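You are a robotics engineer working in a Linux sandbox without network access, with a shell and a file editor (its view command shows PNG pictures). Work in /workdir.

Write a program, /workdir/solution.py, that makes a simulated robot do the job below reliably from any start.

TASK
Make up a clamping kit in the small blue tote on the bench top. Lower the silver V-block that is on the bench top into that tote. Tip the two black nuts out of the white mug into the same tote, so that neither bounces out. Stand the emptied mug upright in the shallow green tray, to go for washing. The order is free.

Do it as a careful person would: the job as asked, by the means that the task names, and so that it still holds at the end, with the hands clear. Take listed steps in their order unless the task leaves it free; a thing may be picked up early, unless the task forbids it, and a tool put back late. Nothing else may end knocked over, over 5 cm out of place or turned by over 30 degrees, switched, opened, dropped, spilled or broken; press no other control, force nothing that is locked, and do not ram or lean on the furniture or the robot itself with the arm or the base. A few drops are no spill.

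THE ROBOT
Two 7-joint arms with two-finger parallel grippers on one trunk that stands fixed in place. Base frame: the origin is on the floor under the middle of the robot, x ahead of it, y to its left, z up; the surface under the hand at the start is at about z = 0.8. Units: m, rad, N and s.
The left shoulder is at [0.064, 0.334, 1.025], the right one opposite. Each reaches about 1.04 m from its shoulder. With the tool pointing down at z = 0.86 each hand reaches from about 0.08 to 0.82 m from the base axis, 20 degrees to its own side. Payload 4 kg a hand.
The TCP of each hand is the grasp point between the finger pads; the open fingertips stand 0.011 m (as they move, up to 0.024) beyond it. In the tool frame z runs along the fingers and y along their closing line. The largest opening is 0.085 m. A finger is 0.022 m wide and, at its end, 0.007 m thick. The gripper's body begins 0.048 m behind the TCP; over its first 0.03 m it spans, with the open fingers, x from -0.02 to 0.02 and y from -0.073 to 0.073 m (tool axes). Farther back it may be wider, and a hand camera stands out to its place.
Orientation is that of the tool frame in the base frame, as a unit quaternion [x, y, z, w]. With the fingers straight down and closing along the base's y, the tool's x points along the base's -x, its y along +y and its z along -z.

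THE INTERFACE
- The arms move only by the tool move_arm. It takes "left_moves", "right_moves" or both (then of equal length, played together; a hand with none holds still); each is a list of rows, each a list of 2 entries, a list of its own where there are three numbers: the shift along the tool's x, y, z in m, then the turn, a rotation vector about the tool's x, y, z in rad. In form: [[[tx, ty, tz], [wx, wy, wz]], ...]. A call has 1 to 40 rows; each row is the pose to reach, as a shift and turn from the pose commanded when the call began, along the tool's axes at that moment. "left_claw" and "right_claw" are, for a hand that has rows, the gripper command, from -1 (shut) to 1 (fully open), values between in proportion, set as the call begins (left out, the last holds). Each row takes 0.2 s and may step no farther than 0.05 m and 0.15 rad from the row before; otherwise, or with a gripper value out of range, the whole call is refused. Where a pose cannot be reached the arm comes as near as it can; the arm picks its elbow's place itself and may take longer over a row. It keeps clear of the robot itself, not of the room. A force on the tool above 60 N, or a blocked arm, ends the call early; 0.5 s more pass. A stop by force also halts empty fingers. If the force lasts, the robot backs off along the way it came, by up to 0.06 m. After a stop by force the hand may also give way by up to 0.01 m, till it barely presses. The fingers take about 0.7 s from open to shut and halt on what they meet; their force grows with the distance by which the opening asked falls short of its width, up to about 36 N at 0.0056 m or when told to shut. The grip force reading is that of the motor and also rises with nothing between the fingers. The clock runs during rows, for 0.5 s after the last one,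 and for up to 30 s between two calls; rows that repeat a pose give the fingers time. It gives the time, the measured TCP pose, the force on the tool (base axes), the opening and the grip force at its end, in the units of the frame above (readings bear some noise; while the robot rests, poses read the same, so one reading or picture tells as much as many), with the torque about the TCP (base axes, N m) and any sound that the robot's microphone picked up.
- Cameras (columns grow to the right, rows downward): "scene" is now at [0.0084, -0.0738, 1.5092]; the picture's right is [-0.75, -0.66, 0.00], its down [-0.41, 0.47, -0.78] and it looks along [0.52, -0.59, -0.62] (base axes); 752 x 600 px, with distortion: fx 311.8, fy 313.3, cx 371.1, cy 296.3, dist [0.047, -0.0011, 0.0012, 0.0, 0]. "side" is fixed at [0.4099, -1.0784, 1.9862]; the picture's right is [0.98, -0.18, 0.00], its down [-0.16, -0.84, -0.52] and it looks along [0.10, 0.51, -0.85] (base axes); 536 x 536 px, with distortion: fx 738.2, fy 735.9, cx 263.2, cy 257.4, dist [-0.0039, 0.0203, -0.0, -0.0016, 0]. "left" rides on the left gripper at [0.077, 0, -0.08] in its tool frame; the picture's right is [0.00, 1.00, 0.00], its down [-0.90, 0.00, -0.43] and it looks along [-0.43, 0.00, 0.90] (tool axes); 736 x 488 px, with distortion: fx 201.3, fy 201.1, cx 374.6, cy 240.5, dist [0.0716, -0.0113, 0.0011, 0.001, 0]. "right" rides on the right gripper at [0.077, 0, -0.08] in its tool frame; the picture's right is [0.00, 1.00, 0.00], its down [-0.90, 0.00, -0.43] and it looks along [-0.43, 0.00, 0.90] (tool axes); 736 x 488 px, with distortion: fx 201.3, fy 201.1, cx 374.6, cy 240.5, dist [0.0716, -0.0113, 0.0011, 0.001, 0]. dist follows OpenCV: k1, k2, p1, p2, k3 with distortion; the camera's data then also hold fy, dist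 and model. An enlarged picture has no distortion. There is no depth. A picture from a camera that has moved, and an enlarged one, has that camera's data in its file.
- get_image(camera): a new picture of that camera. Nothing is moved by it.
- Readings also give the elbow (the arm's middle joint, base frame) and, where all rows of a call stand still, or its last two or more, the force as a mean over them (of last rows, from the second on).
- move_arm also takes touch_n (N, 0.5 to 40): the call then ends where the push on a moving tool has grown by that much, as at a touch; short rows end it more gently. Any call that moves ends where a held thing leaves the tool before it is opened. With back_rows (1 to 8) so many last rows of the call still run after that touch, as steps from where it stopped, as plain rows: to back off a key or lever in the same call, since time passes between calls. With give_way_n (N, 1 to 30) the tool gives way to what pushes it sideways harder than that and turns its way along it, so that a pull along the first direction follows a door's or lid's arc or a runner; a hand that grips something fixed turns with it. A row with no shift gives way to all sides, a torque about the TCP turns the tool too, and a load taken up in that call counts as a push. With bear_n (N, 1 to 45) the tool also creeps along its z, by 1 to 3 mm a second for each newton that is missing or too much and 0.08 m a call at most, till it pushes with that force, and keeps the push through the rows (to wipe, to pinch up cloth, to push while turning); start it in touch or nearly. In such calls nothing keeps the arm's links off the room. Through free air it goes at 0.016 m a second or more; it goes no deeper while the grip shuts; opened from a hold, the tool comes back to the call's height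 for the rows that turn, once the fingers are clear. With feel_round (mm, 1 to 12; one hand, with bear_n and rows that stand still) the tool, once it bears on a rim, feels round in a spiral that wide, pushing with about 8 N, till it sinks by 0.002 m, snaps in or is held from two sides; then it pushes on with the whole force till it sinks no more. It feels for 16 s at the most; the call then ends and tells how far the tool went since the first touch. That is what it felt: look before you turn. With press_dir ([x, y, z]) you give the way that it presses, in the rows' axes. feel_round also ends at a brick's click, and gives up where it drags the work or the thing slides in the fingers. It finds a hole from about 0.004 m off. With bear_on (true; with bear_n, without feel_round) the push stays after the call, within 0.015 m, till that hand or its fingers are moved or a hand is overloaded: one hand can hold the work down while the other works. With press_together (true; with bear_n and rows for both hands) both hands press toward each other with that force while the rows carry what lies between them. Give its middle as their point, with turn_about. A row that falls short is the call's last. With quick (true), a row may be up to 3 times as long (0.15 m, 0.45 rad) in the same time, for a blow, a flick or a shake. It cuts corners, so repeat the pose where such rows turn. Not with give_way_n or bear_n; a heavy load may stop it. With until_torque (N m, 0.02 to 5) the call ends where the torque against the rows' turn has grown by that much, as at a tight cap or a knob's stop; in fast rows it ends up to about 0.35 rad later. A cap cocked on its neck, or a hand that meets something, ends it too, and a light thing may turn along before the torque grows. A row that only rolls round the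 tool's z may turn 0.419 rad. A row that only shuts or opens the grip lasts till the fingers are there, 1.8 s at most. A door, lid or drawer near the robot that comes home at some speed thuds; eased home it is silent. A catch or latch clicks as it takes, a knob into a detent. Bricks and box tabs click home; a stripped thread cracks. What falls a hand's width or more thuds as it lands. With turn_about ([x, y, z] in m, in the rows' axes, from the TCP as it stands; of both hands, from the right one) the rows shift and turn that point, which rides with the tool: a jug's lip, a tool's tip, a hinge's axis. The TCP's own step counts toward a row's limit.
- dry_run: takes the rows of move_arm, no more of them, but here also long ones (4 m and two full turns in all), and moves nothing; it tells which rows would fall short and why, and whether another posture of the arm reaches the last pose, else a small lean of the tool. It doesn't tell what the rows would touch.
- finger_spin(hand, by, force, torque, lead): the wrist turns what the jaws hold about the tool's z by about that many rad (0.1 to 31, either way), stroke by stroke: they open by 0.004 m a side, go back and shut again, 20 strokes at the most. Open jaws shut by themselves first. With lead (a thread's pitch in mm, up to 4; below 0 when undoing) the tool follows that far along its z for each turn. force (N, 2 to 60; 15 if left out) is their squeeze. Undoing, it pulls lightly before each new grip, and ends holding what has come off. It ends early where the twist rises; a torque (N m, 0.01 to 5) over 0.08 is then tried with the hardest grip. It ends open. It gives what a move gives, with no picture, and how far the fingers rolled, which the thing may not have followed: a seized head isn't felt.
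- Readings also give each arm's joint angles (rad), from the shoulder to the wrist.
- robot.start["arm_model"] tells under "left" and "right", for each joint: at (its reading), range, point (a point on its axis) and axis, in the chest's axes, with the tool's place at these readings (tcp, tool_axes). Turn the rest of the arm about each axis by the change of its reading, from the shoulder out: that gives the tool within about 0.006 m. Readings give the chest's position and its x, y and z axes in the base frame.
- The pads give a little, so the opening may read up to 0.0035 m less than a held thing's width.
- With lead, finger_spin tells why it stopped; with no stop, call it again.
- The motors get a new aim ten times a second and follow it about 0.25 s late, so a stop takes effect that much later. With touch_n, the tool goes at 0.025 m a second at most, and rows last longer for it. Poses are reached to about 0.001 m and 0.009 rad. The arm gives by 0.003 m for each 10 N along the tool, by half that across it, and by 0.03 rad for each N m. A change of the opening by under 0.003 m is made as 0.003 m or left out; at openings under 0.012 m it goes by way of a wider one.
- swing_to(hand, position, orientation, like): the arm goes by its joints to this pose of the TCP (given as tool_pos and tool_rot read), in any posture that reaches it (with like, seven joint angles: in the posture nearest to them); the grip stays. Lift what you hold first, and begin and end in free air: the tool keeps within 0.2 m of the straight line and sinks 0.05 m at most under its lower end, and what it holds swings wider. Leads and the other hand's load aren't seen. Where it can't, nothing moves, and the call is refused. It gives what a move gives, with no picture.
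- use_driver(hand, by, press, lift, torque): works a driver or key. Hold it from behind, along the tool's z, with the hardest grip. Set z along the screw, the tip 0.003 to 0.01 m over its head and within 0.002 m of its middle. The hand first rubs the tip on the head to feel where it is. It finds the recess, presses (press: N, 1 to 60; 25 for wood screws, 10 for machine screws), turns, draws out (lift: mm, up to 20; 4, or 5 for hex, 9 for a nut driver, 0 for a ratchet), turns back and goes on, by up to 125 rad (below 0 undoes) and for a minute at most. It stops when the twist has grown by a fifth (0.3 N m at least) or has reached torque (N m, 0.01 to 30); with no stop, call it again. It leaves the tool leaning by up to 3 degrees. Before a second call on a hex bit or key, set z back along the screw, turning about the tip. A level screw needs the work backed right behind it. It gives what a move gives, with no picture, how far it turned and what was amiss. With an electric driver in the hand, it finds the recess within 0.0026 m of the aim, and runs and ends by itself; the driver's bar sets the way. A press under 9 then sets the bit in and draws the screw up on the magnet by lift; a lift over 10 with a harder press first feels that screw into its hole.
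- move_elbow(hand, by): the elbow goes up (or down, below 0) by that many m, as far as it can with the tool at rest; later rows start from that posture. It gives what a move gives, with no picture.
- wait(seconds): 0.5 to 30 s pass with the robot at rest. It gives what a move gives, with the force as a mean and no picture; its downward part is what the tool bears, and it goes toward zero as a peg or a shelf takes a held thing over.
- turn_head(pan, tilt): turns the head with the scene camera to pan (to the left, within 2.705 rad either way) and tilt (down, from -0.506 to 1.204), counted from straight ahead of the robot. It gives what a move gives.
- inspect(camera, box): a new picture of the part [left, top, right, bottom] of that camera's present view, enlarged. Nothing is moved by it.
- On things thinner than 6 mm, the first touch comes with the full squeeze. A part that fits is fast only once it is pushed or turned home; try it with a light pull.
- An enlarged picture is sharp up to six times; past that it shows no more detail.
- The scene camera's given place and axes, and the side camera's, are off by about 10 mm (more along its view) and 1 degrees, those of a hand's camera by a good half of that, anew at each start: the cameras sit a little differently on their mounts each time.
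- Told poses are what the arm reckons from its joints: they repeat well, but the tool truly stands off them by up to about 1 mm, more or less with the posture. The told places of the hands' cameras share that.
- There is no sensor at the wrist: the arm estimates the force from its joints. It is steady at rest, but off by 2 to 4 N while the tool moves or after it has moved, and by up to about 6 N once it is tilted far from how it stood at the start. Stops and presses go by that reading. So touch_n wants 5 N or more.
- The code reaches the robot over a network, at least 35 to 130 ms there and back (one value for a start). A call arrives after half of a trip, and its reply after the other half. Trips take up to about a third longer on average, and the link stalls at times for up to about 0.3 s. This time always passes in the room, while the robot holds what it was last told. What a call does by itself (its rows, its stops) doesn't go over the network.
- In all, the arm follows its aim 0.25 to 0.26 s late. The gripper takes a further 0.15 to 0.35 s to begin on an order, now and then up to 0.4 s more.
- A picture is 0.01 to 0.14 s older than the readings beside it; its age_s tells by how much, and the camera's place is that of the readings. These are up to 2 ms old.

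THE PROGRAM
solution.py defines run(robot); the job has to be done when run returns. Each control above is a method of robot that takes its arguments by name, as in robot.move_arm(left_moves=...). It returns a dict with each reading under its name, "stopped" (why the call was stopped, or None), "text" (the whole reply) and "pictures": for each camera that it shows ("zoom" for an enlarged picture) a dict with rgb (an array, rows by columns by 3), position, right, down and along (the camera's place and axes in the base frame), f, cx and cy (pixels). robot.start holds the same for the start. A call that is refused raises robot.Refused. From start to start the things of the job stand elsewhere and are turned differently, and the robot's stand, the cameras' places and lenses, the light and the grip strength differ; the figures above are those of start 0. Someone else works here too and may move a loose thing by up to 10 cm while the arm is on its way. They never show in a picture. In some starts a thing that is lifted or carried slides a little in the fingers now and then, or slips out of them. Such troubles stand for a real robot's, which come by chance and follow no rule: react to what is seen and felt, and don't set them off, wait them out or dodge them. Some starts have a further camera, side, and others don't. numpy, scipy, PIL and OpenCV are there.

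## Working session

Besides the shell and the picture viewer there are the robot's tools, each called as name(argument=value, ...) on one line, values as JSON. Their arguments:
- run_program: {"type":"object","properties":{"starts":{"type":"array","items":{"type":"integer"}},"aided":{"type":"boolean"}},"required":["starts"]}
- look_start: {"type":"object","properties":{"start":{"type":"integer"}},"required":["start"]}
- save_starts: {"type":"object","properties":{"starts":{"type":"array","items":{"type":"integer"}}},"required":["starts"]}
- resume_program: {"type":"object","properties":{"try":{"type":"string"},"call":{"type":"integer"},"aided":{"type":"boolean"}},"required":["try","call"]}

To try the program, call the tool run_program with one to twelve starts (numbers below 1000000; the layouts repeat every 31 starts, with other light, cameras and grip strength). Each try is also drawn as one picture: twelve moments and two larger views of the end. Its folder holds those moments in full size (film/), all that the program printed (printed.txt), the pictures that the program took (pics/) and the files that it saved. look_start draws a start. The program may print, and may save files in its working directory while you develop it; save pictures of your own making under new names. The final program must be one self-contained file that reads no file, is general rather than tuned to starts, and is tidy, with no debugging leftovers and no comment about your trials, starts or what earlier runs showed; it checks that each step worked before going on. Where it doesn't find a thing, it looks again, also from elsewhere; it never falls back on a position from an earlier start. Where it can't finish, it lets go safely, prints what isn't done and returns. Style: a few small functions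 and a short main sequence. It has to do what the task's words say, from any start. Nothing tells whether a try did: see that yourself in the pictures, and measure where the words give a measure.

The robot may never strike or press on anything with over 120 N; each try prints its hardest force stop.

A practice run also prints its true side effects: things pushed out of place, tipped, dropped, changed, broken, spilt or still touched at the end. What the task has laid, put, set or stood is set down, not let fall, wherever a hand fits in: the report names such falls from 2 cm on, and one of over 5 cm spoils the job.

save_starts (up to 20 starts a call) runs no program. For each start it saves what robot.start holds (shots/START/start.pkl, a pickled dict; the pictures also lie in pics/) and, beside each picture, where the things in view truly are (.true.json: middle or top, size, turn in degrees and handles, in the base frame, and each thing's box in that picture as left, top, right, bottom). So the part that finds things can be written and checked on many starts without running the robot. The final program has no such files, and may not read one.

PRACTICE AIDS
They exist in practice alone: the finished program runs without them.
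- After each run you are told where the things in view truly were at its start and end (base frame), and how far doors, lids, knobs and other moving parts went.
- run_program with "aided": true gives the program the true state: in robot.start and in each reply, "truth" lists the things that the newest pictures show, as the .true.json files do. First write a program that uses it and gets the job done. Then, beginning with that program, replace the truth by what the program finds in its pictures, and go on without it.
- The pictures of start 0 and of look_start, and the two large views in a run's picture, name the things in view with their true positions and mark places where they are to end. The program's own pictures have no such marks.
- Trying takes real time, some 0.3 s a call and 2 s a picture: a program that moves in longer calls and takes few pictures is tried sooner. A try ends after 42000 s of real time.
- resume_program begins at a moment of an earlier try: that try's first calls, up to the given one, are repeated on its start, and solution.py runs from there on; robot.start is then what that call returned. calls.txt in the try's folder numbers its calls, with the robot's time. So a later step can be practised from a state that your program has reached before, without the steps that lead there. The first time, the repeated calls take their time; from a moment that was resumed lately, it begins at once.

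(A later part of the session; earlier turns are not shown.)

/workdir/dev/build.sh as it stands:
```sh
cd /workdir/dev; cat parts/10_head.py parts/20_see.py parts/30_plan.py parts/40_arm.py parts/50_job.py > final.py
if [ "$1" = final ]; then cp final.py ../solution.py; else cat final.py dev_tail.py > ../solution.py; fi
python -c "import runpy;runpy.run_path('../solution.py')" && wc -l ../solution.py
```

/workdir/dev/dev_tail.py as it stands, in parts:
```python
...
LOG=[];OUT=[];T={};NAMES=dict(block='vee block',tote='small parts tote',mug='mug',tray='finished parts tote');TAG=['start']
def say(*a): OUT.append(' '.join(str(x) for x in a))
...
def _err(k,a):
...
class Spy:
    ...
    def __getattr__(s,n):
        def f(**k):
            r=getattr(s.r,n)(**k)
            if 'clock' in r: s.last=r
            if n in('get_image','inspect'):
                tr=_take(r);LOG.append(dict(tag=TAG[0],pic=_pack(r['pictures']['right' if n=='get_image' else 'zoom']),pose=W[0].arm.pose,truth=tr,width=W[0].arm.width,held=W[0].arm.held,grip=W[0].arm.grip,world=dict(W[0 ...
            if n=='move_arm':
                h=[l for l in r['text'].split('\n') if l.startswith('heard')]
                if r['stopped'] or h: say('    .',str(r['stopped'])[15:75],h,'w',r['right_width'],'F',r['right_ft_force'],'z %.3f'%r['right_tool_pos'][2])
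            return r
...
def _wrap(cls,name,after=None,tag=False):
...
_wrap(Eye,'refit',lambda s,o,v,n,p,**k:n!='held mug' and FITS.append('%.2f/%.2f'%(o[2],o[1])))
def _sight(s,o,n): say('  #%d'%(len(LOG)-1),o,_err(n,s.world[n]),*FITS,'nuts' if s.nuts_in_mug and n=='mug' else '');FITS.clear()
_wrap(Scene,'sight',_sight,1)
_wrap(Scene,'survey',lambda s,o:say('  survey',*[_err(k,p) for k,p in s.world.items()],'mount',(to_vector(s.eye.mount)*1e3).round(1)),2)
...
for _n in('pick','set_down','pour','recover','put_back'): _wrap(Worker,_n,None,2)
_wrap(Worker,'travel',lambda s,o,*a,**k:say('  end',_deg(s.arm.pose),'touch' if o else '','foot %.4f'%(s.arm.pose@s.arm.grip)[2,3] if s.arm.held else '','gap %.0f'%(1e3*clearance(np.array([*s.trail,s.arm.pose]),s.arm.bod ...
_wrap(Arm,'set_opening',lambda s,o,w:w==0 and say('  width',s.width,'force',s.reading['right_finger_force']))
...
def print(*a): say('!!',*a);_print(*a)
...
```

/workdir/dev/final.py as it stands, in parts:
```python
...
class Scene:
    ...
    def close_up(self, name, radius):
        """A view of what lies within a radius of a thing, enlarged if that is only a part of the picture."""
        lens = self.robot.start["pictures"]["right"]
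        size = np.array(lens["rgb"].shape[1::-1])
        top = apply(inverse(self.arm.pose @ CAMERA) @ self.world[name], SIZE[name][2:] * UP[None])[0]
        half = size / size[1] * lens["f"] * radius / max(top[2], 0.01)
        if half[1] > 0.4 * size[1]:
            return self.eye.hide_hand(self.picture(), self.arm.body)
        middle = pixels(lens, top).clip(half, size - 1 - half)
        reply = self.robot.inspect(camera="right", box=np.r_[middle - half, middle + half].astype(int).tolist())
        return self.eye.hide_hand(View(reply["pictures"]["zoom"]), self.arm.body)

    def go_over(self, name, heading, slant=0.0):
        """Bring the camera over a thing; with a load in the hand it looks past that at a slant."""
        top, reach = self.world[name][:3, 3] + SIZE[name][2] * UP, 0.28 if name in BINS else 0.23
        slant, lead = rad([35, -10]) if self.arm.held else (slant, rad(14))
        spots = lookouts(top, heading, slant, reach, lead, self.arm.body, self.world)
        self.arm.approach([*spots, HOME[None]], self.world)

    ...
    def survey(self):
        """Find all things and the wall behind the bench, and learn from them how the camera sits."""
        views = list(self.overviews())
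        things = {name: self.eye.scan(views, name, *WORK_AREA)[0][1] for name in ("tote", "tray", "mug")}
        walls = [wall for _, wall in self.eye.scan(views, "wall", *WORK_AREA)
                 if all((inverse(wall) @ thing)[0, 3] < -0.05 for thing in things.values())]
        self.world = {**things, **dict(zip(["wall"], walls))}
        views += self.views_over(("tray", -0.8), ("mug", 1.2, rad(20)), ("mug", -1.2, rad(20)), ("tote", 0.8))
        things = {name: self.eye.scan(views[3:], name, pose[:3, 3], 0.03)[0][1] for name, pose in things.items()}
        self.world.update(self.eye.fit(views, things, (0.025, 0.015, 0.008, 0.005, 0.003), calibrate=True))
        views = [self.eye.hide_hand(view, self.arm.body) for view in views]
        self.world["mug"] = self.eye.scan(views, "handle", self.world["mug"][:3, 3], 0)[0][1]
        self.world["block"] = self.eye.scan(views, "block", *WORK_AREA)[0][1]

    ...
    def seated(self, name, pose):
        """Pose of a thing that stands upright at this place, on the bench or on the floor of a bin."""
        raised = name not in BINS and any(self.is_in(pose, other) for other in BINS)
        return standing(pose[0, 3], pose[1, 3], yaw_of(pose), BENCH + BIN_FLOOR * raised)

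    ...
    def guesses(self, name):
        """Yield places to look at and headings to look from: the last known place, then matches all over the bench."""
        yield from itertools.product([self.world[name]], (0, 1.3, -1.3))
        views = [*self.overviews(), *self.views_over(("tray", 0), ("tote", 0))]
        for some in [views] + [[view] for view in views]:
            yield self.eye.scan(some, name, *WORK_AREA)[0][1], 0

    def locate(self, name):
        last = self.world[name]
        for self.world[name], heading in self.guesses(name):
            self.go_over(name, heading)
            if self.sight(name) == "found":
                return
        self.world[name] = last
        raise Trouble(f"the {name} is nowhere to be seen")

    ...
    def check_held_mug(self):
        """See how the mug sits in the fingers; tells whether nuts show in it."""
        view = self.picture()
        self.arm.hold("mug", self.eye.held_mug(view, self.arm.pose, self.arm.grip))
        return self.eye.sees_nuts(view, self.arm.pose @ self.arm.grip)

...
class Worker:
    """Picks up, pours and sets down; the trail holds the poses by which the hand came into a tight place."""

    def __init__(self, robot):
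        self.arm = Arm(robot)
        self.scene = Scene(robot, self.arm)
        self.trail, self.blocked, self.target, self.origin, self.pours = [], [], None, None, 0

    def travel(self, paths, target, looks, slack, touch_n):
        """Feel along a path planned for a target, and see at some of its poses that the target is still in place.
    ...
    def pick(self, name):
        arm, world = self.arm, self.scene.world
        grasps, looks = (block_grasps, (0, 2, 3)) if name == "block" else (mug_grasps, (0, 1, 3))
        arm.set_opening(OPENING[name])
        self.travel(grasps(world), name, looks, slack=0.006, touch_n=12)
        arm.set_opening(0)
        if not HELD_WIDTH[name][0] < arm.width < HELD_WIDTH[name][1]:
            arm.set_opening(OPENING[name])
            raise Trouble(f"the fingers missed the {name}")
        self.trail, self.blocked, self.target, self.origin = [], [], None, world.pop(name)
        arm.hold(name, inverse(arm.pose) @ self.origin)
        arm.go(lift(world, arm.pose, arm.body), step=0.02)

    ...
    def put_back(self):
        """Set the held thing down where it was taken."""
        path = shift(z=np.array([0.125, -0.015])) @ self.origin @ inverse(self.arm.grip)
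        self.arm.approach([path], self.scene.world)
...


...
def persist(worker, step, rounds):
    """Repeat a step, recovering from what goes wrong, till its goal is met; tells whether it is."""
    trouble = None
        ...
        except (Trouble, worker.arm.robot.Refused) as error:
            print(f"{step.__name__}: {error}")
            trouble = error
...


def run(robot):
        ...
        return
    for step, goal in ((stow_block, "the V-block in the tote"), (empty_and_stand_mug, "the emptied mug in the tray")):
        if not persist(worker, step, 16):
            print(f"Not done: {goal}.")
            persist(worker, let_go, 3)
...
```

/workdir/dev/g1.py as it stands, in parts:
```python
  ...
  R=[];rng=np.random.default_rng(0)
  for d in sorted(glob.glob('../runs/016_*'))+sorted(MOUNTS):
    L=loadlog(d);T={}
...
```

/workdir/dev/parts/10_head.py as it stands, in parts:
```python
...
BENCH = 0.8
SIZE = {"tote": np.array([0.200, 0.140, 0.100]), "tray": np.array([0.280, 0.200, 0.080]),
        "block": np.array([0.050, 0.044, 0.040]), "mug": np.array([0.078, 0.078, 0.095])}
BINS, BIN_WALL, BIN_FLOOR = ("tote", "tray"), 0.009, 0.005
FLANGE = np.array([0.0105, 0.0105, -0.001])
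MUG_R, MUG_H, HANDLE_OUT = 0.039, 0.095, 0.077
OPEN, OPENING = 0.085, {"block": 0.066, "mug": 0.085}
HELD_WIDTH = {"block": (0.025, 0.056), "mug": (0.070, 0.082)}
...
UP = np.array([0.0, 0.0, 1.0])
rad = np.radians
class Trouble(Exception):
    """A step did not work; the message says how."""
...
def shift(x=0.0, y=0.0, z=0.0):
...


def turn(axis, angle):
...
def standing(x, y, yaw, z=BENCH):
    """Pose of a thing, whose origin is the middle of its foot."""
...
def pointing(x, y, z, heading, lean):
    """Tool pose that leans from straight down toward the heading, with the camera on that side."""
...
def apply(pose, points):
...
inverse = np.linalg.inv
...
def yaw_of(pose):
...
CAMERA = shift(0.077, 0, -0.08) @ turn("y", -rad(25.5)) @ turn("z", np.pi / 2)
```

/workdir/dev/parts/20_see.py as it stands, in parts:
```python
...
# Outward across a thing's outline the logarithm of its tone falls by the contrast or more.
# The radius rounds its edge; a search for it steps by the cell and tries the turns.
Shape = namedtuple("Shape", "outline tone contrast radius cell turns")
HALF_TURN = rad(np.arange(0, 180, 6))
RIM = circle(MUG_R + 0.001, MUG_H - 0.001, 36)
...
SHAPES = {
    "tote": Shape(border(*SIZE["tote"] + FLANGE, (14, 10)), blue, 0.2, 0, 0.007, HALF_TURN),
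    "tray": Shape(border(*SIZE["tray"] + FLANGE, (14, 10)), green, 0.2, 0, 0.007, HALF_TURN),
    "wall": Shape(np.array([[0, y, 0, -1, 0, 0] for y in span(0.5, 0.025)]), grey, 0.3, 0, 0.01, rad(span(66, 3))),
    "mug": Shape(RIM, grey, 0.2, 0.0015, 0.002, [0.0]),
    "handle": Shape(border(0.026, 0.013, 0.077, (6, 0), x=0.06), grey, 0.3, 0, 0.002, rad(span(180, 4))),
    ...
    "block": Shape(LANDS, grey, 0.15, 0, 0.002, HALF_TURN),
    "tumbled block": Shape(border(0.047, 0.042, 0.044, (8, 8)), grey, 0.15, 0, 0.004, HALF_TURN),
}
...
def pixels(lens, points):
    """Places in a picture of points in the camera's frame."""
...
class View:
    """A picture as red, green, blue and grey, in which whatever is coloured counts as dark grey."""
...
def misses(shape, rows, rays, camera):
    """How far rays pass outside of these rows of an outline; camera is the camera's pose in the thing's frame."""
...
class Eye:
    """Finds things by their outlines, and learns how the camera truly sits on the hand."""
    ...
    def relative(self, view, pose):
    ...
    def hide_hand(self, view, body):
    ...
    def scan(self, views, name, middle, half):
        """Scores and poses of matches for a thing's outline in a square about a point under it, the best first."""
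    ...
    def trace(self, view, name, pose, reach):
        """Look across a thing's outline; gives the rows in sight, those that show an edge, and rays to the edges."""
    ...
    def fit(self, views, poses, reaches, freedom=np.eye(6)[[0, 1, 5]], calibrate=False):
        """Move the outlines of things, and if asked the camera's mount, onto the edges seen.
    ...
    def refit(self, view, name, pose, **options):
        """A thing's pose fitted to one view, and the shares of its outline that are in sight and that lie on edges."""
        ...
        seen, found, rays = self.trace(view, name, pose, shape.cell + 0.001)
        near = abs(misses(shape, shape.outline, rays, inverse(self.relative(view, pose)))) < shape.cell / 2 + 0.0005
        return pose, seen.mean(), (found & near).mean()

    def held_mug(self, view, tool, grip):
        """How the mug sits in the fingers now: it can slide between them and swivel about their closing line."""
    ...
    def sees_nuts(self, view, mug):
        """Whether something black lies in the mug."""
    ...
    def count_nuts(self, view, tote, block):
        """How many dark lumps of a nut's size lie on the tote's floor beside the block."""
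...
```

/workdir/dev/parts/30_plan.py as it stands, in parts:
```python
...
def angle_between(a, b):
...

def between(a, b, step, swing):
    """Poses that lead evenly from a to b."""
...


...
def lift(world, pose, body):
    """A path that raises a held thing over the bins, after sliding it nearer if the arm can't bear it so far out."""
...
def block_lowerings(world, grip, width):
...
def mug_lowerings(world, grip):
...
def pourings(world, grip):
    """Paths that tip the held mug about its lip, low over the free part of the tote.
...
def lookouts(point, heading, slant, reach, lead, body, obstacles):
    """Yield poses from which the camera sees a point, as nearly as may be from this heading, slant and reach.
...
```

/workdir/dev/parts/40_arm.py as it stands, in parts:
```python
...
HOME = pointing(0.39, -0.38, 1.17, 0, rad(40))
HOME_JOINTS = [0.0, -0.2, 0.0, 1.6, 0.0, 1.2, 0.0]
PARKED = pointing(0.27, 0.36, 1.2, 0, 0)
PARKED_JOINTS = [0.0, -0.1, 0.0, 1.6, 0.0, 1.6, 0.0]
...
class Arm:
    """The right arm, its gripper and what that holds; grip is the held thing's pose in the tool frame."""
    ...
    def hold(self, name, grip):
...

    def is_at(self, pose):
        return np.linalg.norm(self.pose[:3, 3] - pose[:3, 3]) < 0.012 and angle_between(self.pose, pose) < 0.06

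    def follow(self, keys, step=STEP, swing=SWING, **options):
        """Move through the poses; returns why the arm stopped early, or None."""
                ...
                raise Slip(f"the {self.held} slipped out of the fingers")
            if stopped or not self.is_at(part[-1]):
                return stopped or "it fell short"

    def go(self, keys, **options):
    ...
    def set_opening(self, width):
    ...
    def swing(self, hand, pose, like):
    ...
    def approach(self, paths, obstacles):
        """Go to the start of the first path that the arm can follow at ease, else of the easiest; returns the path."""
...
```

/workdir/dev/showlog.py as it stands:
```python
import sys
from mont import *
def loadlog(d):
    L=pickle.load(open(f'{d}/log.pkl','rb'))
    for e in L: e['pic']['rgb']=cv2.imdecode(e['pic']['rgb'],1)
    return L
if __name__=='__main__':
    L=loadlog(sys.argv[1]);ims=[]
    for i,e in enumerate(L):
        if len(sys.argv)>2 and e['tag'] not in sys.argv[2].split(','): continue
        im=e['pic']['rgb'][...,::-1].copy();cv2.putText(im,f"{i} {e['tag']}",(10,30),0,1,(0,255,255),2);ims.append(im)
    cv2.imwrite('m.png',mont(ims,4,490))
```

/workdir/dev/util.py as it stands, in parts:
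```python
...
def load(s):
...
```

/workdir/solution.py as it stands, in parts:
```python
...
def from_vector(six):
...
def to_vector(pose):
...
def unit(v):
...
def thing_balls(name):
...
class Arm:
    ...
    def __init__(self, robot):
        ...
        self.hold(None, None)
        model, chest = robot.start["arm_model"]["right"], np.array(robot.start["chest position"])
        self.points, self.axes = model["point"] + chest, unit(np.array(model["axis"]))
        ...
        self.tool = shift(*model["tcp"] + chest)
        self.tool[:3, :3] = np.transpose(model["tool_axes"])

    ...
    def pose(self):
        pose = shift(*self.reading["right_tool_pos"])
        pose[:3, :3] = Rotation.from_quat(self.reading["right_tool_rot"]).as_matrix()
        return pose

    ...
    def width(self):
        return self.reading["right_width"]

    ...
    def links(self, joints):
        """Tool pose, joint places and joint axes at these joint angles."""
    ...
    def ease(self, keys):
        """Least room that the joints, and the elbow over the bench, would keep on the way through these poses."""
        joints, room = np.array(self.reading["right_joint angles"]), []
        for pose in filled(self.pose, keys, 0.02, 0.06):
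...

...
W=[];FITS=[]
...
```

```bash
cd /workdir/dev; python - <<'E'
s=open('parts/20_see.py').read()
s=s.replace('''# The radius rounds its edge; a search for it steps by the cell and tries the turns.
Shape = namedtuple("Shape", "outline tone contrast radius cell turns")''','''# The radius rounds its edge; a search for it steps by the cell and tries the turns.
# It is recognised where the share of its outline that lies on edges is as large as needed.
Shape = namedtuple("Shape", "outline tone contrast radius cell turns needed", defaults=[0.65])''')
s=s.replace('''grey, 0.15, 0, 0.004, HALF_TURN),''','''grey, 0.15, 0, 0.004, HALF_TURN, 0.78),''')
s=s.replace('''        near = abs(misses(shape, shape.outline, rays, inverse(self.relative(view, pose)))) < shape.cell / 2 + 0.0005
        return pose, seen.mean(), (found & near).mean()
''','''        off = abs(misses(shape, shape.outline, rays, inverse(self.relative(view, pose))))
        return pose, seen.mean(), (found & (off < (0.008 if name in BINS else shape.cell / 2 + 0.0005))).mean()

    def recognise(self, view, name, guesses):
        """The pose, fitted from one of two guesses, that the view bears out, or None; the first guess is favoured."""
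        first, second = (self.refit(view, name, pose) for pose in guesses)
        pose, seen, backed = second if second[2] > first[2] + 0.08 else first
        return pose if backed > SHAPES[name].needed * max(seen, 0.55) else None

    def is_gone(self, view, name, pose):
        """Whether the view shows that a thing is not at this place."""
        seen, found, _ = self.trace(view, name, pose, 0.008)
        return view.told[2, 3] > BENCH + SIZE[name][2] + 0.03 and seen.sum() >= 8 and found.sum() < 0.55 * seen.sum()
''')
open('parts/20_see.py','w').write(s)
E
cat > parts/50_job.py <<'E'


# ---------------------------------------------------------------- keeping track of things

OVERVIEWS = [HOME, pointing(0.42, -0.65, 1.16, 0.75, rad(32)), pointing(0.43, -0.10, 1.16, -0.65, rad(34))]
WORK_AREA = np.array([0.7, -0.35, BENCH]), 0.56
HEADINGS, NEAR = (0, 1.3, -1.3), 0.12


class Scene:
    """Where the things are, as the hand's camera last saw them; stale names those that must be found again."""

    def __init__(self, robot, arm):
        self.robot, self.arm, self.eye = robot, arm, Eye()
        self.world, self.stale, self.nuts_in_mug = {}, set(), True

    def picture(self):
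        return View(self.robot.get_image(camera="right")["pictures"]["right"])

    def wide_view(self):
        return self.eye.hide_hand(self.picture(), self.arm.body)

    def close_up(self, name, radius):
        """A view of what lies within a radius of a thing, enlarged if that is only a part of the picture."""
        lens = self.robot.start["pictures"]["right"]
        size = np.array(lens["rgb"].shape[1::-1])
        top = apply(inverse(self.arm.pose @ CAMERA) @ self.world[name], SIZE[name][2] * UP[None])[0]
        half = size / size[1] * lens["f"] * radius / max(top[2], 0.01)
        if half[1] > 0.4 * size[1]:
            return self.wide_view()
        middle = pixels(lens, top).clip(half, size - 1 - half)
        reply = self.robot.inspect(camera="right", box=np.r_[middle - half, middle + half].astype(int).tolist())
        return self.eye.hide_hand(View(reply["pictures"]["zoom"]), self.arm.body)

    def go_over(self, name, heading, slant=0.0):
        """Bring the camera over a thing; with a load in the hand it looks past that at a slant."""
        top, reach = self.world[name][:3, 3] + SIZE[name][2] * UP, 0.28 if name in BINS else 0.23
        slant, lead = rad([35, -10]) if self.arm.held else (slant, rad(14))
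        spots = lookouts(top, heading, slant, reach, lead, self.arm.body, self.world)
        self.arm.approach([*spots, HOME[None]], self.world)

    def overviews(self):
        for pose in OVERVIEWS:
            self.arm.approach([pose[None]], self.world)
            yield self.wide_view()

    def views_over(self, *spots):
        for spot in spots:
            self.go_over(*spot)
            yield self.wide_view()

    def survey(self):
        """Find all things and the wall behind the bench, and learn from them how the camera sits."""
        views = list(self.overviews())
        things = {name: self.eye.scan(views, name, *WORK_AREA)[0][1] for name in LARGE}
        walls = [wall for _, wall in self.eye.scan(views, "wall", *WORK_AREA)
                 if all((inverse(wall) @ thing)[0, 3] < -0.05 for thing in things.values())]
        self.world = {**things, "wall": walls[0]} if walls else things
        views += self.views_over(("tray", -0.8), ("mug", 1.2, rad(20)), ("mug", -1.2, rad(20)), ("tote", 0.8))
        things = {name: self.eye.scan(views[3:], name, pose[:3, 3], NEAR)[0][1] for name, pose in things.items()}
        self.world.update(self.eye.fit(views, things, (0.025, 0.015, 0.008, 0.005, 0.003), calibrate=True))
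        views = [self.eye.hide_hand(view, self.arm.body) for view in views]
        self.world["mug"] = self.eye.scan(views, "handle", self.world["mug"][:3, 3], 0)[0][1]
        self.world["block"] = self.eye.scan(views, "block", *WORK_AREA)[0][1]

    def is_in(self, pose, name):
        return (abs((inverse(self.world[name]) @ pose)[:2, 3]) < SIZE[name][:2] / 2 - BIN_WALL).all()

    def seated(self, name, pose):
        """Pose of a thing that stands upright at this place, on the bench or on the floor of a bin."""
        raised = name not in BINS and any(self.is_in(pose, other) for other in BINS)
        return standing(pose[0, 3], pose[1, 3], yaw_of(pose), BENCH + BIN_FLOOR * raised)

    def recognise(self, view, name):
        """Tell whether a view shows a thing near its last known place, and note where."""
        was = self.world[name]
        for shape in ("block", "tumbled block") if name == "block" else (name,):
            match = self.seated(name, self.eye.scan([view], shape, was[:3, 3], NEAR)[0][1])
            pose = self.eye.recognise(view, shape, (was, match))
            if pose is not None:
                self.world[name] = self.study_mug(view, pose) if name == "mug" else pose
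                self.stale.discard(name)
                return True
        return False

    def sight(self, name):
        return self.recognise(self.close_up(name, NEAR + 0.7 * SIZE[name][0]), name)

    def study_mug(self, view, pose):
        """Note if the mug holds nuts; returns its pose, turned to the handle if that shows and else as before."""
        self.nuts_in_mug |= self.eye.sees_nuts(view, pose)
        score, turned = self.eye.scan([view], "handle", pose[:3, 3], 0)[0]
        return turned if score > 0.7 else pose @ turn("z", yaw_of(self.world["mug"]) - yaw_of(pose))

    def glance(self, view, target=None):
        """Note the large things that a view shows to be gone, and make the place of a target exact."""
        names = {target, *LARGE} & set(self.world)
        if target and self.recognise(view, target):
            names.remove(target)
        self.stale |= {name for name in names if self.eye.is_gone(view, name, self.world[name])}

    def guesses(self, name):
        """Yield places to look at and headings to look from: the last known place, then matches all over the bench."""
        yield from itertools.product([self.world[name]], HEADINGS)
        views = [*self.overviews(), *self.views_over(("tray", 0), ("tote", 0))]
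        for some in [views] + [[view] for view in views]:
            yield self.eye.scan(some, name, *WORK_AREA)[0][1], 0

    def locate(self, name):
        last = self.world[name]
        self.stale.discard(name)
        for guess, heading in self.guesses(name):
            self.world[name] = guess
            self.go_over(name, heading)
            if self.sight(name):
                return
        self.world[name] = last
        raise Trouble(f"the {name} is nowhere to be seen")

    def refresh(self):
        for name in sorted(self.stale):
            self.locate(name)

    def lies_in(self, name, target):
        """Find a thing afresh, and whatever else has been moved, and tell whether it is in a bin."""
        self.locate(name)
        self.glance(self.wide_view())
        self.refresh()
        return self.is_in(self.world[name], target)

    def check_held_mug(self):
        """See how the mug sits in the fingers; tells whether nuts show in it."""
        view = self.picture()
        self.arm.hold("mug", self.eye.held_mug(view, self.arm.pose, self.arm.grip))
        has_nuts = self.eye.sees_nuts(view, self.arm.pose @ self.arm.grip)
        self.glance(self.eye.hide_hand(view, self.arm.body))
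        return has_nuts

    def shows_both_nuts(self):
        for heading in HEADINGS:
            self.go_over("tote", heading)
            view = self.close_up("tote", 0.14)
            self.recognise(view, "tote")
            if self.eye.count_nuts(view, self.world["tote"], self.world["block"]) >= 2:
                return True
        return False


# ---------------------------------------------------------------- handling

class Worker:
    """Picks up, pours and sets down; the trail holds the poses by which the hand came into a tight place."""

    def __init__(self, robot):
        self.arm = Arm(robot)
        self.scene = Scene(robot, self.arm)
        self.trail, self.dead_ends, self.origin, self.pours = [], [], None, 0

    def travel(self, paths, target, looks, slack, touch_n):
        """Feel along a path planned for a target, and see at some of its poses that all is still in place.

        Tells whether it ended at a touch; one within slack of the path's end counts as arrival.
        """
        arm, scene = self.arm, self.scene
        paths = (path for path in paths if not any(is_near(path[-1], end, 0.02, 0.25) for end in self.dead_ends))
        path, planned, drift = arm.approach(paths, scene.world), scene.world[target], np.zeros(3)
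        for index, pose in enumerate(path):
            stopped = index and arm.follow([shift(*drift) @ pose], step=0.01, swing=0.03, touch_n=touch_n)
            if stopped and is_near(arm.pose, shift(*drift) @ path[-1], slack, 0.1):
                return True
            if not stopped:
                self.trail.append(arm.pose)
            if not stopped and index in looks:
                scene.glance(scene.wide_view(), target)
                drift = (scene.world[target] - planned)[:3, 3]
            if stopped or np.linalg.norm(drift) > 0.012:
                scene.stale.add(target)
            if scene.stale:
                self.dead_ends.append(path[-1])
                raise Trouble(stopped or f"the {' and the '.join(scene.stale)} seemed to have been moved")
        return False

    def withdraw(self, offset=0.0):
        """Go back along the trail, an offset behind it, and on upward till the hand is over all things."""
        way, self.trail = [pose @ shift(z=-offset) for pose in self.trail[::-1]], []
        end = way[-1] if way else self.arm.pose
        self.arm.go([*way, shift(z=max(0, BENCH + 0.15 - end[2, 3])) @ end], step=0.02)

    def pick(self, name):
        arm, world = self.arm, self.scene.world
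        grasps, looks = (block_grasps, (0, 2, 3)) if name == "block" else (mug_grasps, (0, 1, 3))
        arm.set_opening(OPENING[name])
        self.travel(grasps(world), name, looks, slack=0.006, touch_n=12)
        arm.set_opening(0)
        if not HELD_WIDTH[name][0] < arm.width < HELD_WIDTH[name][1]:
            arm.set_opening(OPENING[name])
            raise Trouble(f"the fingers missed the {name}")
        self.trail, self.origin = [], world.pop(name)
        arm.hold(name, inverse(arm.pose) @ self.origin)
        arm.go(lift(world, arm.pose, arm.body), step=0.02)

    def release(self):
        arm, name = self.arm, self.arm.held
        self.scene.world[name] = self.scene.seated(name, arm.pose @ arm.grip)
        arm.set_opening(OPEN if name == "mug" else arm.width + 0.012)
        self.withdraw(offset=0.008)

    def set_down(self, lowerings, target):
        paths = (np.array([*path, shift(z=-0.015) @ path[-1]]) for path in lowerings)
        if not self.travel(paths, target, looks=(0, 2), slack=0.032, touch_n=7):
            raise Trouble(f"the {self.arm.held} met no floor in the {target}")
        self.release()

    def pour(self):
        self.scene.check_held_mug()
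        self.scene.refresh()
        self.travel(pourings(self.scene.world, self.arm.grip), "tote", looks=(0, 1), slack=0, touch_n=12)
        self.pours += 1
        self.trail[:0] = self.arm.way_back[::-1]
        self.withdraw()
        self.scene.nuts_in_mug = self.scene.check_held_mug()

    def recover(self, trouble):
        """Get the hand clear after a step that did not work, and find again what is in doubt."""
        if isinstance(trouble, Slip):
            self.release()
        else:
            self.withdraw()
        self.scene.refresh()

    def put_back(self):
        """Set the held thing down where it was taken."""
        path = shift(z=np.array([0.125, -0.015])) @ self.origin @ inverse(self.arm.grip)
        self.arm.approach([path], self.scene.world)
        self.trail = [path[0]]
        self.arm.follow(path[1:], step=0.01, touch_n=7)
        self.release()


# ---------------------------------------------------------------- the job
# Each step does what is next for its goal and tells whether that goal is seen to be met.

def find_things(worker):
    worker.arm.swing("left", PARKED, PARKED_JOINTS)
    worker.arm.swing("right", HOME, HOME_JOINTS)
    worker.scene.survey()
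    return True


def stow_block(worker):
    arm, scene = worker.arm, worker.scene
    if arm.held:
        worker.set_down(block_lowerings(scene.world, arm.grip, arm.width), "tote")
    elif scene.lies_in("block", "tote"):
        return True
    else:
        worker.pick("block")


def empty_and_stand_mug(worker):
    arm, scene = worker.arm, worker.scene
    may_pour = worker.pours < 3
    if arm.held and scene.nuts_in_mug and may_pour:
        worker.pour()
    elif arm.held:
        scene.locate("tray")
        scene.check_held_mug()
        scene.refresh()
        worker.set_down(mug_lowerings(scene.world, arm.grip), "tray")
    elif scene.lies_in("mug", "tray") and not (scene.nuts_in_mug and may_pour):
        return True
    else:
        worker.pick("mug")


def see_nuts(worker):
    return worker.scene.shows_both_nuts()


def let_go(worker):
    if worker.arm.held:
        worker.put_back()
    return True


def rest(worker):
    worker.arm.approach([HOME[None]], worker.scene.world)
    return True


def persist(worker, step, rounds):
    """Repeat a step, recovering from what goes wrong, till its goal is met; tells whether it is."""
    trouble = None
    for _ in range(rounds):
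        try:
            if trouble:
                worker.recover(trouble)
            trouble = None
            if step(worker):
                return True
        except (Trouble, worker.arm.robot.Refused) as error:
            print(f"{step.__name__}: {error}")
            trouble = error
    return False


def run(robot):
    worker = Worker(robot)
    if not persist(worker, find_things, 3):
        print("Not done: any of the job; the things on the bench were not found.")
        return
    for step, rounds, goal in ((stow_block, 14, "the V-block in the tote"),
                               (empty_and_stand_mug, 18, "the emptied mug upright in the tray"),
                               (see_nuts, 2, "both nuts in the tote, as far as can be seen")):
        if not persist(worker, step, rounds):
            print(f"Not done: {goal}.")
            persist(worker, let_go, 3)
    persist(worker, rest, 2)
E
python - <<'E'
import os;os.chdir('/workdir/dev')
s=open('parts/10_head.py').read()
s=s.replace('''BINS, BIN_WALL, BIN_FLOOR = ("tote", "tray"), 0.009, 0.005
''','''BINS, LARGE = ("tote", "tray"), ("tote", "tray", "mug")
BIN_WALL, BIN_FLOOR = 0.009, 0.005
''')
open('parts/10_head.py','w').write(s)
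s=open('parts/30_plan.py').read()
s=s.replace('''def between(a, b''','''def is_near(a, b, reach, angle):
    return np.linalg.norm((a - b)[:3, 3]) < reach and angle_between(a, b) < angle


def between(a, b''')
open('parts/30_plan.py','w').write(s)
s=open('parts/40_arm.py').read()
s=s.replace('''    def is_at(self, pose):
        return np.linalg.norm(self.pose[:3, 3] - pose[:3, 3]) < 0.012 and angle_between(self.pose, pose) < 0.06

''','')
s=s.replace("not self.is_at(part[-1])","not is_near(self.pose, part[-1], 0.012, 0.06)")
open('parts/40_arm.py','w').write(s)
s=open('dev_tail.py').read()
s=s.replace("def _sight(s,o,n): say('  #%d'%(len(LOG)-1),o,","def _sight(s,o,v,n): LOG[-1]['tag']=n;say('  #%d'%(len(LOG)-1),'ok' if o else 'NO',")
s=s.replace("_wrap(Scene,'sight',_sight,1)","_wrap(Scene,'recognise',_sight)\n_wrap(Eye,'is_gone',lambda s,o,v,n,p:o and say('  #%d GONE'%(len(LOG)-1),_err(n,p)))")
s=s.replace("lambda s,o,*a,**k:say('  end'","lambda s,o,paths,target,*a,**k:say('  end'").replace("k!=s.target","k!=target")
open('dev_tail.py','w').write(s)
E
sh build.sh
cat > rep.sh <<'E'
cd /workdir/runs
for d in "$@"; do echo "== $d"; python - $d <<'P'
import sys,re
o=[]
for l in open(sys.argv[1]+'/out.txt'):
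    l=l.strip()
    m=re.match(r'#\d+ ok \w+\[(.*?),(.*?),(.*?)\] (\S+) (\S+)( nuts)?$',l)
    if m and max(abs(float(m[1])),abs(float(m[2])))<3 and abs(float(m[3]))<6 and max(float(x.split('/')[0])/max(.01,float(x.split('/')[1])) for x in(m[4],m[5]))>0.74: continue
    if re.match(r'#\d+ ok \w+\(',l) and len(l.split())<7 and max(float(x.split('/')[0])/max(.01,float(x.split('/')[1])) for x in l.split()[3:5])>0.74: continue
    if re.match(r'#\d+ NO (tote|tray)\S+ (\S+)/\2 ',l): continue
    if l.startswith('> ') and 'recover' not in l: continue
    if 'changed by as much' in l: l='T'+l[l.index(' z'):]
    if 'heard' in l and 'right hand' not in l: l=l[l.index('heard')+7:l.index("']")]
    o.append(re.sub(r'\s+',' ',l))
print(' | '.join(o))
P
done
E
```

```text
1126 ../solution.py
```

run_program(starts=[62,63,64,65,66,67], aided=true)

```text
start 62: the program ran to its end; ended at 26 s after 11 calls; force stops 0; side effects: none; picture: runs/017_start62/film.png
truly, at the start (base frame, m): vee block middle [0.623, -0.506, 0.82], turned 45.0 degrees; small parts tote middle [0.424, -0.622, 0.85], turned 54.0 degrees; mug middle [0.51, -0.394, 0.847], turned -90.0 degrees; tee nut middle [0.51, -0.392, 0.816], turned -90.0 degrees; flange nut middle [0.51, -0.36, 0.815], turned -90.0 degrees; finished parts tote top [0.799, -0.34, 0.805], turned 177.0 degrees; die block middle [0.49, -0.046, 0.81], turned -88.0 degrees; die block middle [0.41, -0.047, 0.81], turned -89.0 degrees; die block middle [0.49, -0.135, 0.81], turned -89.0 degrees; die block middle [0.41, -0.135, 0.81], turned -90.0 degrees; die block middle [0.49, 0.042, 0.81], turned -88.0 degrees; die block middle [0.41, 0.043, 0.81], turned -93.0 degrees; die block middle [0.49, -0.227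, 0.81], turned -86.0 degrees; die block middle [0.411, -0.228, 0.81], turned -91.0 degrees
truly, at the end (base frame, m): vee block middle [0.623, -0.506, 0.82], turned 45.0 degrees; small parts tote middle [0.424, -0.622, 0.85], turned 54.0 degrees; mug middle [0.51, -0.394, 0.847], turned -90.0 degrees; tee nut middle [0.51, -0.392, 0.816], turned -90.0 degrees; flange nut middle [0.51, -0.36, 0.815], turned -90.0 degrees; finished parts tote top [0.799, -0.34, 0.805], turned 177.0 degrees; die block middle [0.41, -0.135, 0.81], turned -90.0 degrees; die block middle [0.41, -0.047, 0.81], turned -89.0 degrees; die block middle [0.49, -0.135, 0.81], turned -89.0 degrees; die block middle [0.49, -0.046, 0.81], turned -88.0 degrees; die block middle [0.411, -0.228, 0.81], turned -91.0 degrees; die block middle [0.49, -0.227, 0.81], turned -86.0 degrees; die block middle [0.41, 0.043, 0.81], turned -93.0 degrees; die block middle [0.49, 0.042, 0.81], turned -88.0 degrees
ws, name, *WORK_AREA)[0][1] for name in LARGE}
                    ~~~~~~~~~~~~~^^^^^^^^^^^^^^^^^^^^^^^^^
  File "solution.py", line 218, in scan
    outline, tone, contrast, _, cell, turns = SHAPES[name]
    ^^^^^^^^^^^^^^^^^^^^^^^^^^^^^^^^^^^^^^^
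ValueError: too many values to unpack (expected 6)

start 63: the program ran to its end; ended at 27 s after 11 calls; force stops 0; side effects: none; picture: runs/017_start63/film.png
truly, at the start (base frame, m): vee block middle [0.823, -0.5, 0.82], turned -100.0 degrees; small parts tote middle [0.574, -0.66, 0.85], turned 22.0 degrees; mug middle [0.554, -0.438, 0.847], turned -90.0 degrees; tee nut middle [0.554, -0.436, 0.816], turned -90.0 degrees; flange nut middle [0.554, -0.404, 0.815], turned -90.0 degrees; finished parts tote top [0.76, -0.199, 0.805], turned -139.0 degrees; die block middle [0.454, -0.001, 0.81], turned -93.0 degrees; die block middle [0.455, -0.091, 0.81], turned -89.0 degrees; die block middle [0.534, -0.002, 0.81], turned -88.0 degrees; die block middle [0.534, -0.09, 0.81], turned -88.0 degrees; die block middle [0.455, -0.179, 0.81], turned -90.0 degrees; die block middle [0.535, -0.179, 0.81], turned -89.0 degrees; die block middle [0.456, -0.272, 0.81], turned -91.0 degrees; die block middle [0.534, -0.271, 0.81], turned -86.0 degrees
truly, at the end (base frame, m): vee block middle [0.823, -0.5, 0.82], turned -100.0 degrees; small parts tote middle [0.574, -0.66, 0.85], turned 22.0 degrees; mug middle [0.554, -0.438, 0.847], turned -90.0 degrees; tee nut middle [0.554, -0.436, 0.816], turned -90.0 degrees; flange nut middle [0.554, -0.404, 0.815], turned -90.0 degrees; finished parts tote top [0.76, -0.199, 0.805], turned -139.0 degrees; die block middle [0.455, -0.091, 0.81], turned -89.0 degrees; die block middle [0.455, -0.179, 0.81], turned -90.0 degrees; die block middle [0.454, -0.001, 0.81], turned -93.0 degrees; die block middle [0.534, -0.09, 0.81], turned -88.0 degrees; die block middle [0.535, -0.179, 0.81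], turned -89.0 degrees; die block middle [0.534, -0.002, 0.81], turned -88.0 degrees; die block middle [0.456, -0.272, 0.81], turned -91.0 degrees; die block middle [0.534, -0.271, 0.81], turned -86.0 degrees
ws, name, *WORK_AREA)[0][1] for name in LARGE}
                    ~~~~~~~~~~~~~^^^^^^^^^^^^^^^^^^^^^^^^^
  File "solution.py", line 218, in scan
    outline, tone, contrast, _, cell, turns = SHAPES[name]
    ^^^^^^^^^^^^^^^^^^^^^^^^^^^^^^^^^^^^^^^
ValueError: too many values to unpack (expected 6)

start 64: the program ran to its end; ended at 27 s after 11 calls; force stops 0; side effects: none; picture: runs/017_start64/film.png
truly, at the start (base frame, m): vee block middle [0.841, -0.632, 0.82], turned -166.0 degrees; small parts tote middle [0.475, -0.476, 0.85], turned 82.0 degrees; mug middle [0.621, -0.438, 0.847], turned -90.0 degrees; flange nut middle [0.621, -0.404, 0.815], turned -90.0 degrees; finished parts tote top [0.789, -0.271, 0.805], turned -84.0 degrees; die block middle [0.521, -0.001, 0.81], turned -93.0 degrees; die block middle [0.521, -0.091, 0.81], turned -89.0 degrees; die block middle [0.601, -0.002, 0.81], turned -88.0 degrees; die block middle [0.601, -0.09, 0.81], turned -88.0 degrees; die block middle [0.521, -0.179, 0.81], turned -90.0 degrees; die block middle [0.601, -0.179, 0.81], turned -89.0 degrees; die block middle [0.522, -0.272, 0.81], turned -91.0 degrees; die block middle [0.601, -0.271, 0.81], turned -86.0 degrees
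truly, at the end (base frame, m): vee block middle [0.841, -0.632, 0.82], turned -166.0 degrees; small parts tote middle [0.475, -0.476, 0.85], turned 82.0 degrees; mug middle [0.621, -0.438, 0.847], turned -90.0 degrees; flange nut middle [0.621, -0.404, 0.815], turned -90.0 degrees; finished parts tote top [0.789, -0.271, 0.805], turned -84.0 degrees; die block middle [0.521, -0.091, 0.81], turned -89.0 degrees; die block middle [0.521, -0.179, 0.81], turned -90.0 degrees; die block middle [0.521, -0.001, 0.81], turned -93.0 degrees; die block middle [0.601, -0.09, 0.81], turned -88.0 degrees; die block middle [0.601, -0.179, 0.81], turned -89.0 degrees; die block middle [0.522, -0.272, 0.81], turned -91.0 degrees; die block middle [0.601, -0.002, 0.81], turned -88.0 degrees; die block middle [0.601, -0.271, 0.81], turned -86.0 degrees
ws, name, *WORK_AREA)[0][1] for name in LARGE}
                    ~~~~~~~~~~~~~^^^^^^^^^^^^^^^^^^^^^^^^^
  File "solution.py", line 218, in scan
    outline, tone, contrast, _, cell, turns = SHAPES[name]
    ^^^^^^^^^^^^^^^^^^^^^^^^^^^^^^^^^^^^^^^
ValueError: too many values to unpack (expected 6)

start 65: the program ran to its end; ended at 26 s after 11 calls; force stops 0; side effects: none; picture: runs/017_start65/film.png
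truly, at the start (base frame, m): vee block middle [0.864, -0.626, 0.82], turned 151.0 degrees; small parts tote middle [0.535, -0.74, 0.85], turned -85.0 degrees; mug middle [0.48, -0.438, 0.847], turned -90.0 degrees; tee nut middle [0.48, -0.436, 0.816], turned -90.0 degrees; flange nut middle [0.48, -0.404, 0.815], turned -90.0 degrees; finished parts tote top [0.644, -0.074, 0.805], turned 92.0 degrees; die block middle [0.459, -0.002, 0.81], turned -88.0 degrees; die block middle [0.379, -0.001, 0.81], turned -93.0 degrees; die block middle [0.46, -0.09, 0.81], turned -88.0 degrees; die block middle [0.38, -0.091, 0.81], turned -89.0 degrees; finished parts tote middle [0.644, -0.074, 0.84], turned 92.0 degrees; die block middle [0.46, -0.179, 0.81], turned -89.0 degrees; die block middle [0.38, -0.179, 0.81], turned -90.0 degrees
truly, at the end (base frame, m): vee block middle [0.864, -0.626, 0.82], turned 151.0 degrees; small parts tote middle [0.535, -0.74, 0.85], turned -85.0 degrees; mug middle [0.48, -0.438, 0.847], turned -90.0 degrees; tee nut middle [0.48, -0.436, 0.816], turned -90.0 degrees; flange nut middle [0.48, -0.404, 0.815], turned -90.0 degrees; finished parts tote top [0.644, -0.074, 0.805], turned 92.0 degrees; die block middle [0.46, -0.09, 0.81], turned -88.0 degrees; die block middle [0.38, -0.091, 0.81], turned -89.0 degrees; die block middle [0.46, -0.179, 0.81], turned -89.0 degrees; die block middle [0.38, -0.179, 0.81], turned -90.0 degrees; die block middle [0.459, -0.002, 0.81], turned -88.0 degrees; die block middle [0.379, -0.001, 0.81], turned -93.0 degrees; die block middle [0.46, -0.271, 0.81], turned -86.0 degrees; die block middle [0.381, -0.272, 0.81], turned -91.0 degrees; finished parts tote middle [0.644, -0.074, 0.84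], turned 92.0 degrees
ws, name, *WORK_AREA)[0][1] for name in LARGE}
                    ~~~~~~~~~~~~~^^^^^^^^^^^^^^^^^^^^^^^^^
  File "solution.py", line 218, in scan
    outline, tone, contrast, _, cell, turns = SHAPES[name]
    ^^^^^^^^^^^^^^^^^^^^^^^^^^^^^^^^^^^^^^^
ValueError: too many values to unpack (expected 6)

start 66: the program ran to its end; ended at 24 s after 11 calls; force stops 0; side effects: none; picture: runs/017_start66/film.png
truly, at the start (base frame, m): vee block middle [0.738, -0.599, 0.82], turned 69.0 degrees; small parts tote middle [0.615, -0.821, 0.85], turned 95.0 degrees; mug middle [0.544, -0.438, 0.847], turned -90.0 degrees; tee nut middle [0.544, -0.436, 0.816], turned -90.0 degrees; flange nut middle [0.544, -0.404, 0.815], turned -90.0 degrees; finished parts tote top [0.765, -0.099, 0.805], turned 74.0 degrees; die block middle [0.444, -0.001, 0.81], turned -93.0 degrees; die block middle [0.445, -0.091, 0.81], turned -89.0 degrees; die block middle [0.524, -0.002, 0.81], turned -88.0 degrees; die block middle [0.524, -0.09, 0.81], turned -88.0 degrees; die block middle [0.445, -0.179, 0.81], turned -90.0 degrees; die block middle [0.525, -0.179, 0.81], turned -89.0 degrees; die block middle [0.446, -0.272, 0.81], turned -91.0 degrees; die block middle [0.525, -0.271, 0.81], turned -86.0 degrees
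truly, at the end (base frame, m): vee block middle [0.738, -0.599, 0.82], turned 69.0 degrees; small parts tote middle [0.615, -0.821, 0.85], turned 95.0 degrees; mug middle [0.544, -0.438, 0.847], turned -90.0 degrees; tee nut middle [0.544, -0.436, 0.816], turned -90.0 degrees; flange nut middle [0.544, -0.404, 0.815], turned -90.0 degrees; finished parts tote top [0.765, -0.099, 0.805], turned 74.0 degrees; die block middle [0.445, -0.091, 0.81], turned -89.0 degrees; die block middle [0.445, -0.179, 0.81], turned -90.0 degrees; die block middle [0.524, -0.09, 0.81], turned -88.0 degrees; die block middle [0.444, -0.001, 0.81], turned -93.0 degrees; die block middle [0.525, -0.179, 0.81], turned -89.0 degrees; die block middle [0.524, -0.002, 0.81], turned -88.0 degrees; die block middle [0.446, -0.272, 0.81], turned -91.0 degrees; die block middle [0.525, -0.271, 0.81], turned -86.0 degrees
ws, name, *WORK_AREA)[0][1] for name in LARGE}
                    ~~~~~~~~~~~~~^^^^^^^^^^^^^^^^^^^^^^^^^
  File "solution.py", line 218, in scan
    outline, tone, contrast, _, cell, turns = SHAPES[name]
    ^^^^^^^^^^^^^^^^^^^^^^^^^^^^^^^^^^^^^^^
ValueError: too many values to unpack (expected 6)

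start 67: the program ran to its end; ended at 25 s after 11 calls; force stops 0; side effects: none; picture: runs/017_start67/film.png
truly, at the start (base frame, m): vee block middle [0.687, -0.405, 0.82], turned 62.0 degrees; small parts tote middle [0.559, -0.796, 0.85], turned -57.0 degrees; mug middle [0.46, -0.397, 0.847], turned -90.0 degrees; tee nut middle [0.46, -0.395, 0.816], turned -90.0 degrees; flange nut middle [0.46, -0.363, 0.815], turned -90.0 degrees; finished parts tote top [0.7, -0.168, 0.805], turned 120.0 degrees; die block middle [0.36, -0.05, 0.81], turned -88.0 degrees; die block middle [0.361, -0.231, 0.81], turned -91.0 degrees; die block middle [0.36, 0.04, 0.81], turned -93.0 degrees; die block middle [0.44, -0.049, 0.81], turned -88.0 degrees; die block middle [0.44, 0.039, 0.81], turned -88.0 degrees; die block middle [0.44, -0.231, 0.81], turned -86.0 degrees; die block middle [0.36, -0.139, 0.81], turned -90.0 degrees; die block middle [0.44, -0.138, 0.81], turned -89.0 degrees
truly, at the end (base frame, m): vee block middle [0.687, -0.405, 0.82], turned 62.0 degrees; small parts tote middle [0.559, -0.796, 0.85], turned -57.0 degrees; mug middle [0.46, -0.397, 0.847], turned -90.0 degrees; tee nut middle [0.46, -0.395, 0.816], turned -90.0 degrees; flange nut middle [0.46, -0.363, 0.815], turned -90.0 degrees; finished parts tote top [0.7, -0.168, 0.805], turned 120.0 degrees; die block middle [0.44, -0.138, 0.81], turned -89.0 degrees; die block middle [0.44, -0.049, 0.81], turned -88.0 degrees; die block middle [0.36, -0.139, 0.81], turned -90.0 degrees; die block middle [0.36, -0.05, 0.81], turned -88.0 degrees; die block middle [0.44, -0.231, 0.81], turned -86.0 degrees; die block middle [0.44, 0.039, 0.81], turned -88.0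 degrees; die block middle [0.361, -0.231, 0.81], turned -91.0 degrees; die block middle [0.36, 0.04, 0.81], turned -93.0 degrees; finished parts tote middle [0.7, -0.168, 0.84], turned 120.0 degrees
ws, name, *WORK_AREA)[0][1] for name in LARGE}
                    ~~~~~~~~~~~~~^^^^^^^^^^^^^^^^^^^^^^^^^
  File "solution.py", line 218, in scan
    outline, tone, contrast, _, cell, turns = SHAPES[name]
    ^^^^^^^^^^^^^^^^^^^^^^^^^^^^^^^^^^^^^^^
ValueError: too many values to unpack (expected 6)
```

```bash
cd /workdir/dev; sed -i 's/outline, tone, contrast, _, cell, turns = SHAPES\[name\]/outline, tone, contrast, _, cell, turns, _ = SHAPES[name]/' parts/20_see.py; sh build.sh
cat > smoke.py <<'E'
"""Replay: ideal arm, pictures taken from a logged run (nearest pose). python smoke.py RUN SHOT"""
import sys,os
from showlog import *
L=loadlog('../runs/'+sys.argv[1]);d=load(int(sys.argv[2]))[0]
exec(open('../solution.py').read())
class Fake:
    class Refused(Exception): pass
    def __init__(s):
        s.start=d;s.r=dict(d);s.arm=Arm.__new__(Arm);s.arm.robot=s;a=s.arm;a.reading=s.r;s.i=0
        m,c=d['arm_model']['right'],np.array(d['chest position']);a.points,a.axes=m['point']+c,unit(np.array(m['axis']));a.zero=np.array(m['at']);a.tool=shift(*m['tcp']+c);a.tool[:3,:3]=np.transpose(m['tool_axes'])
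        s.r.update(stopped=None,text='')
    def put(s,p): s.r['right_tool_pos']=p[:3,3].tolist();s.r['right_tool_rot']=Rotation.from_matrix(p[:3,:3]).as_quat().tolist()
    def swing_to(s,hand,position,orientation,like):
        if hand=='right': s.put(HOME);s.r['right_joint angles']=[-0.073,-0.316,0.19,1.859,-0.091,1.0,0.29];s.move_arm([[[0,0,0],[0,0,0]]]*3)
        return dict(s.r)
    def dry_run(s,right_moves): assert len(right_moves)<=40;return dict(text='')
    def move_arm(s,right_moves,right_claw=None,touch_n=None):
        assert len(right_moves)<=40
        p0=s.arm.pose;q=np.array(s.r['right_joint angles']);s.r['stopped']=None;a=W[0].arm
        for row in right_moves:
            p=p0@from_vector(np.ravel(row))
            for _ in range(2):
                t,pts,ax=s.arm.links(q);J=np.vstack([np.cross(ax,t[:3,3]-pts).T,ax.T]);q=q+J.T@np.linalg.solve(J@J.T+1e-4*np.eye(6),np.r_[p[:3,3]-t[:3,3],to_vector(p@inverse(t))[3:]])
            s.put(p)
            if touch_n==7 and apply(p@a.grip,thing_balls(a.held)[:,:3])[:,2].min()<0.806+(.005 if a.held=='mug' else .002): s.r['stopped']='x'*15+'touch';break
        s.r['right_joint angles']=q
        if right_claw is not None: s.r['right_width']=(right_claw+1)/2*OPEN if right_claw>-1 else 0.05 if s.r['right_width']<.07 else .078
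        return dict(s.r)
    def pic(s,zoom):
        p=s.arm.pose;a=W[0].arm
        c=[np.linalg.norm((e['pose']-p)[:3,3])+.3*angle_between(e['pose'],p)+.01*((e['pic']['f']>202)!=zoom)+(e['held']!=a.held)+.002*abs(i-s.i) for i,e in enumerate(L)]
        s.i=int(np.argmin(c));e=L[s.i];return dict(pictures=dict(right=e['pic'],zoom=e['pic']),truth=e['truth'])
    def get_image(s,camera): return s.pic(False)
    def inspect(s,camera,box): assert 0<=box[0]<box[2]<736 and 0<=box[1]<box[3]<488;return s.pic(True)
os.makedirs('/tmp/smoke',exist_ok=True);os.chdir('/tmp/smoke');run(Fake())
E
time python smoke.py 016_start23 23; ln -sfn /tmp/smoke ../runs/smoke; sh rep.sh smoke | cut -c1-2500; rm ../runs/smoke
```

```text
1126 ../solution.py
== smoke
survey tote[-1.4,0.6,-0.1] tray[-1.4,0.5,-0.3] mug[-1.6,-0.6,-2.0] wall(0.920,-0.690,0) block[-2.0,1.0,0.0] mount [ 5.9 0.8 -4.3 -5.1 -6.8 -13.5] | end az-162 lean0 roll0 gap 14 | width 0.05 force 0.0 | . touch [] w 0.05 F [0.0, 0.0, 0.0] z 0.839 | end az-40 lean0 roll0 touch foot 0.8051 gap 16 | end az-114 lean42 roll-0 gap 11 | width 0.078 force 0.0 | #21 held tilt 0 depth 28 nuts 0 [ 0. -3. 2.] | end az-50 lean106 roll45 foot 1.0564 gap 14 | #24 held tilt 1 depth 18 empty 1 [ 3. -2. -0.] | #26 held tilt 16 depth 18 empty 1 [-194. -17. 26.] | . touch [] w 0.078 F [0.0, 0.0, 0.0] z 0.882 | end az1 lean41 roll-0 touch foot 0.8050 gap 27 | #31 count 2 | END t 0.0 cpu 26 pics 32
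real	0m25.277s
user	0m24.621s
sys	0m1.154s
```

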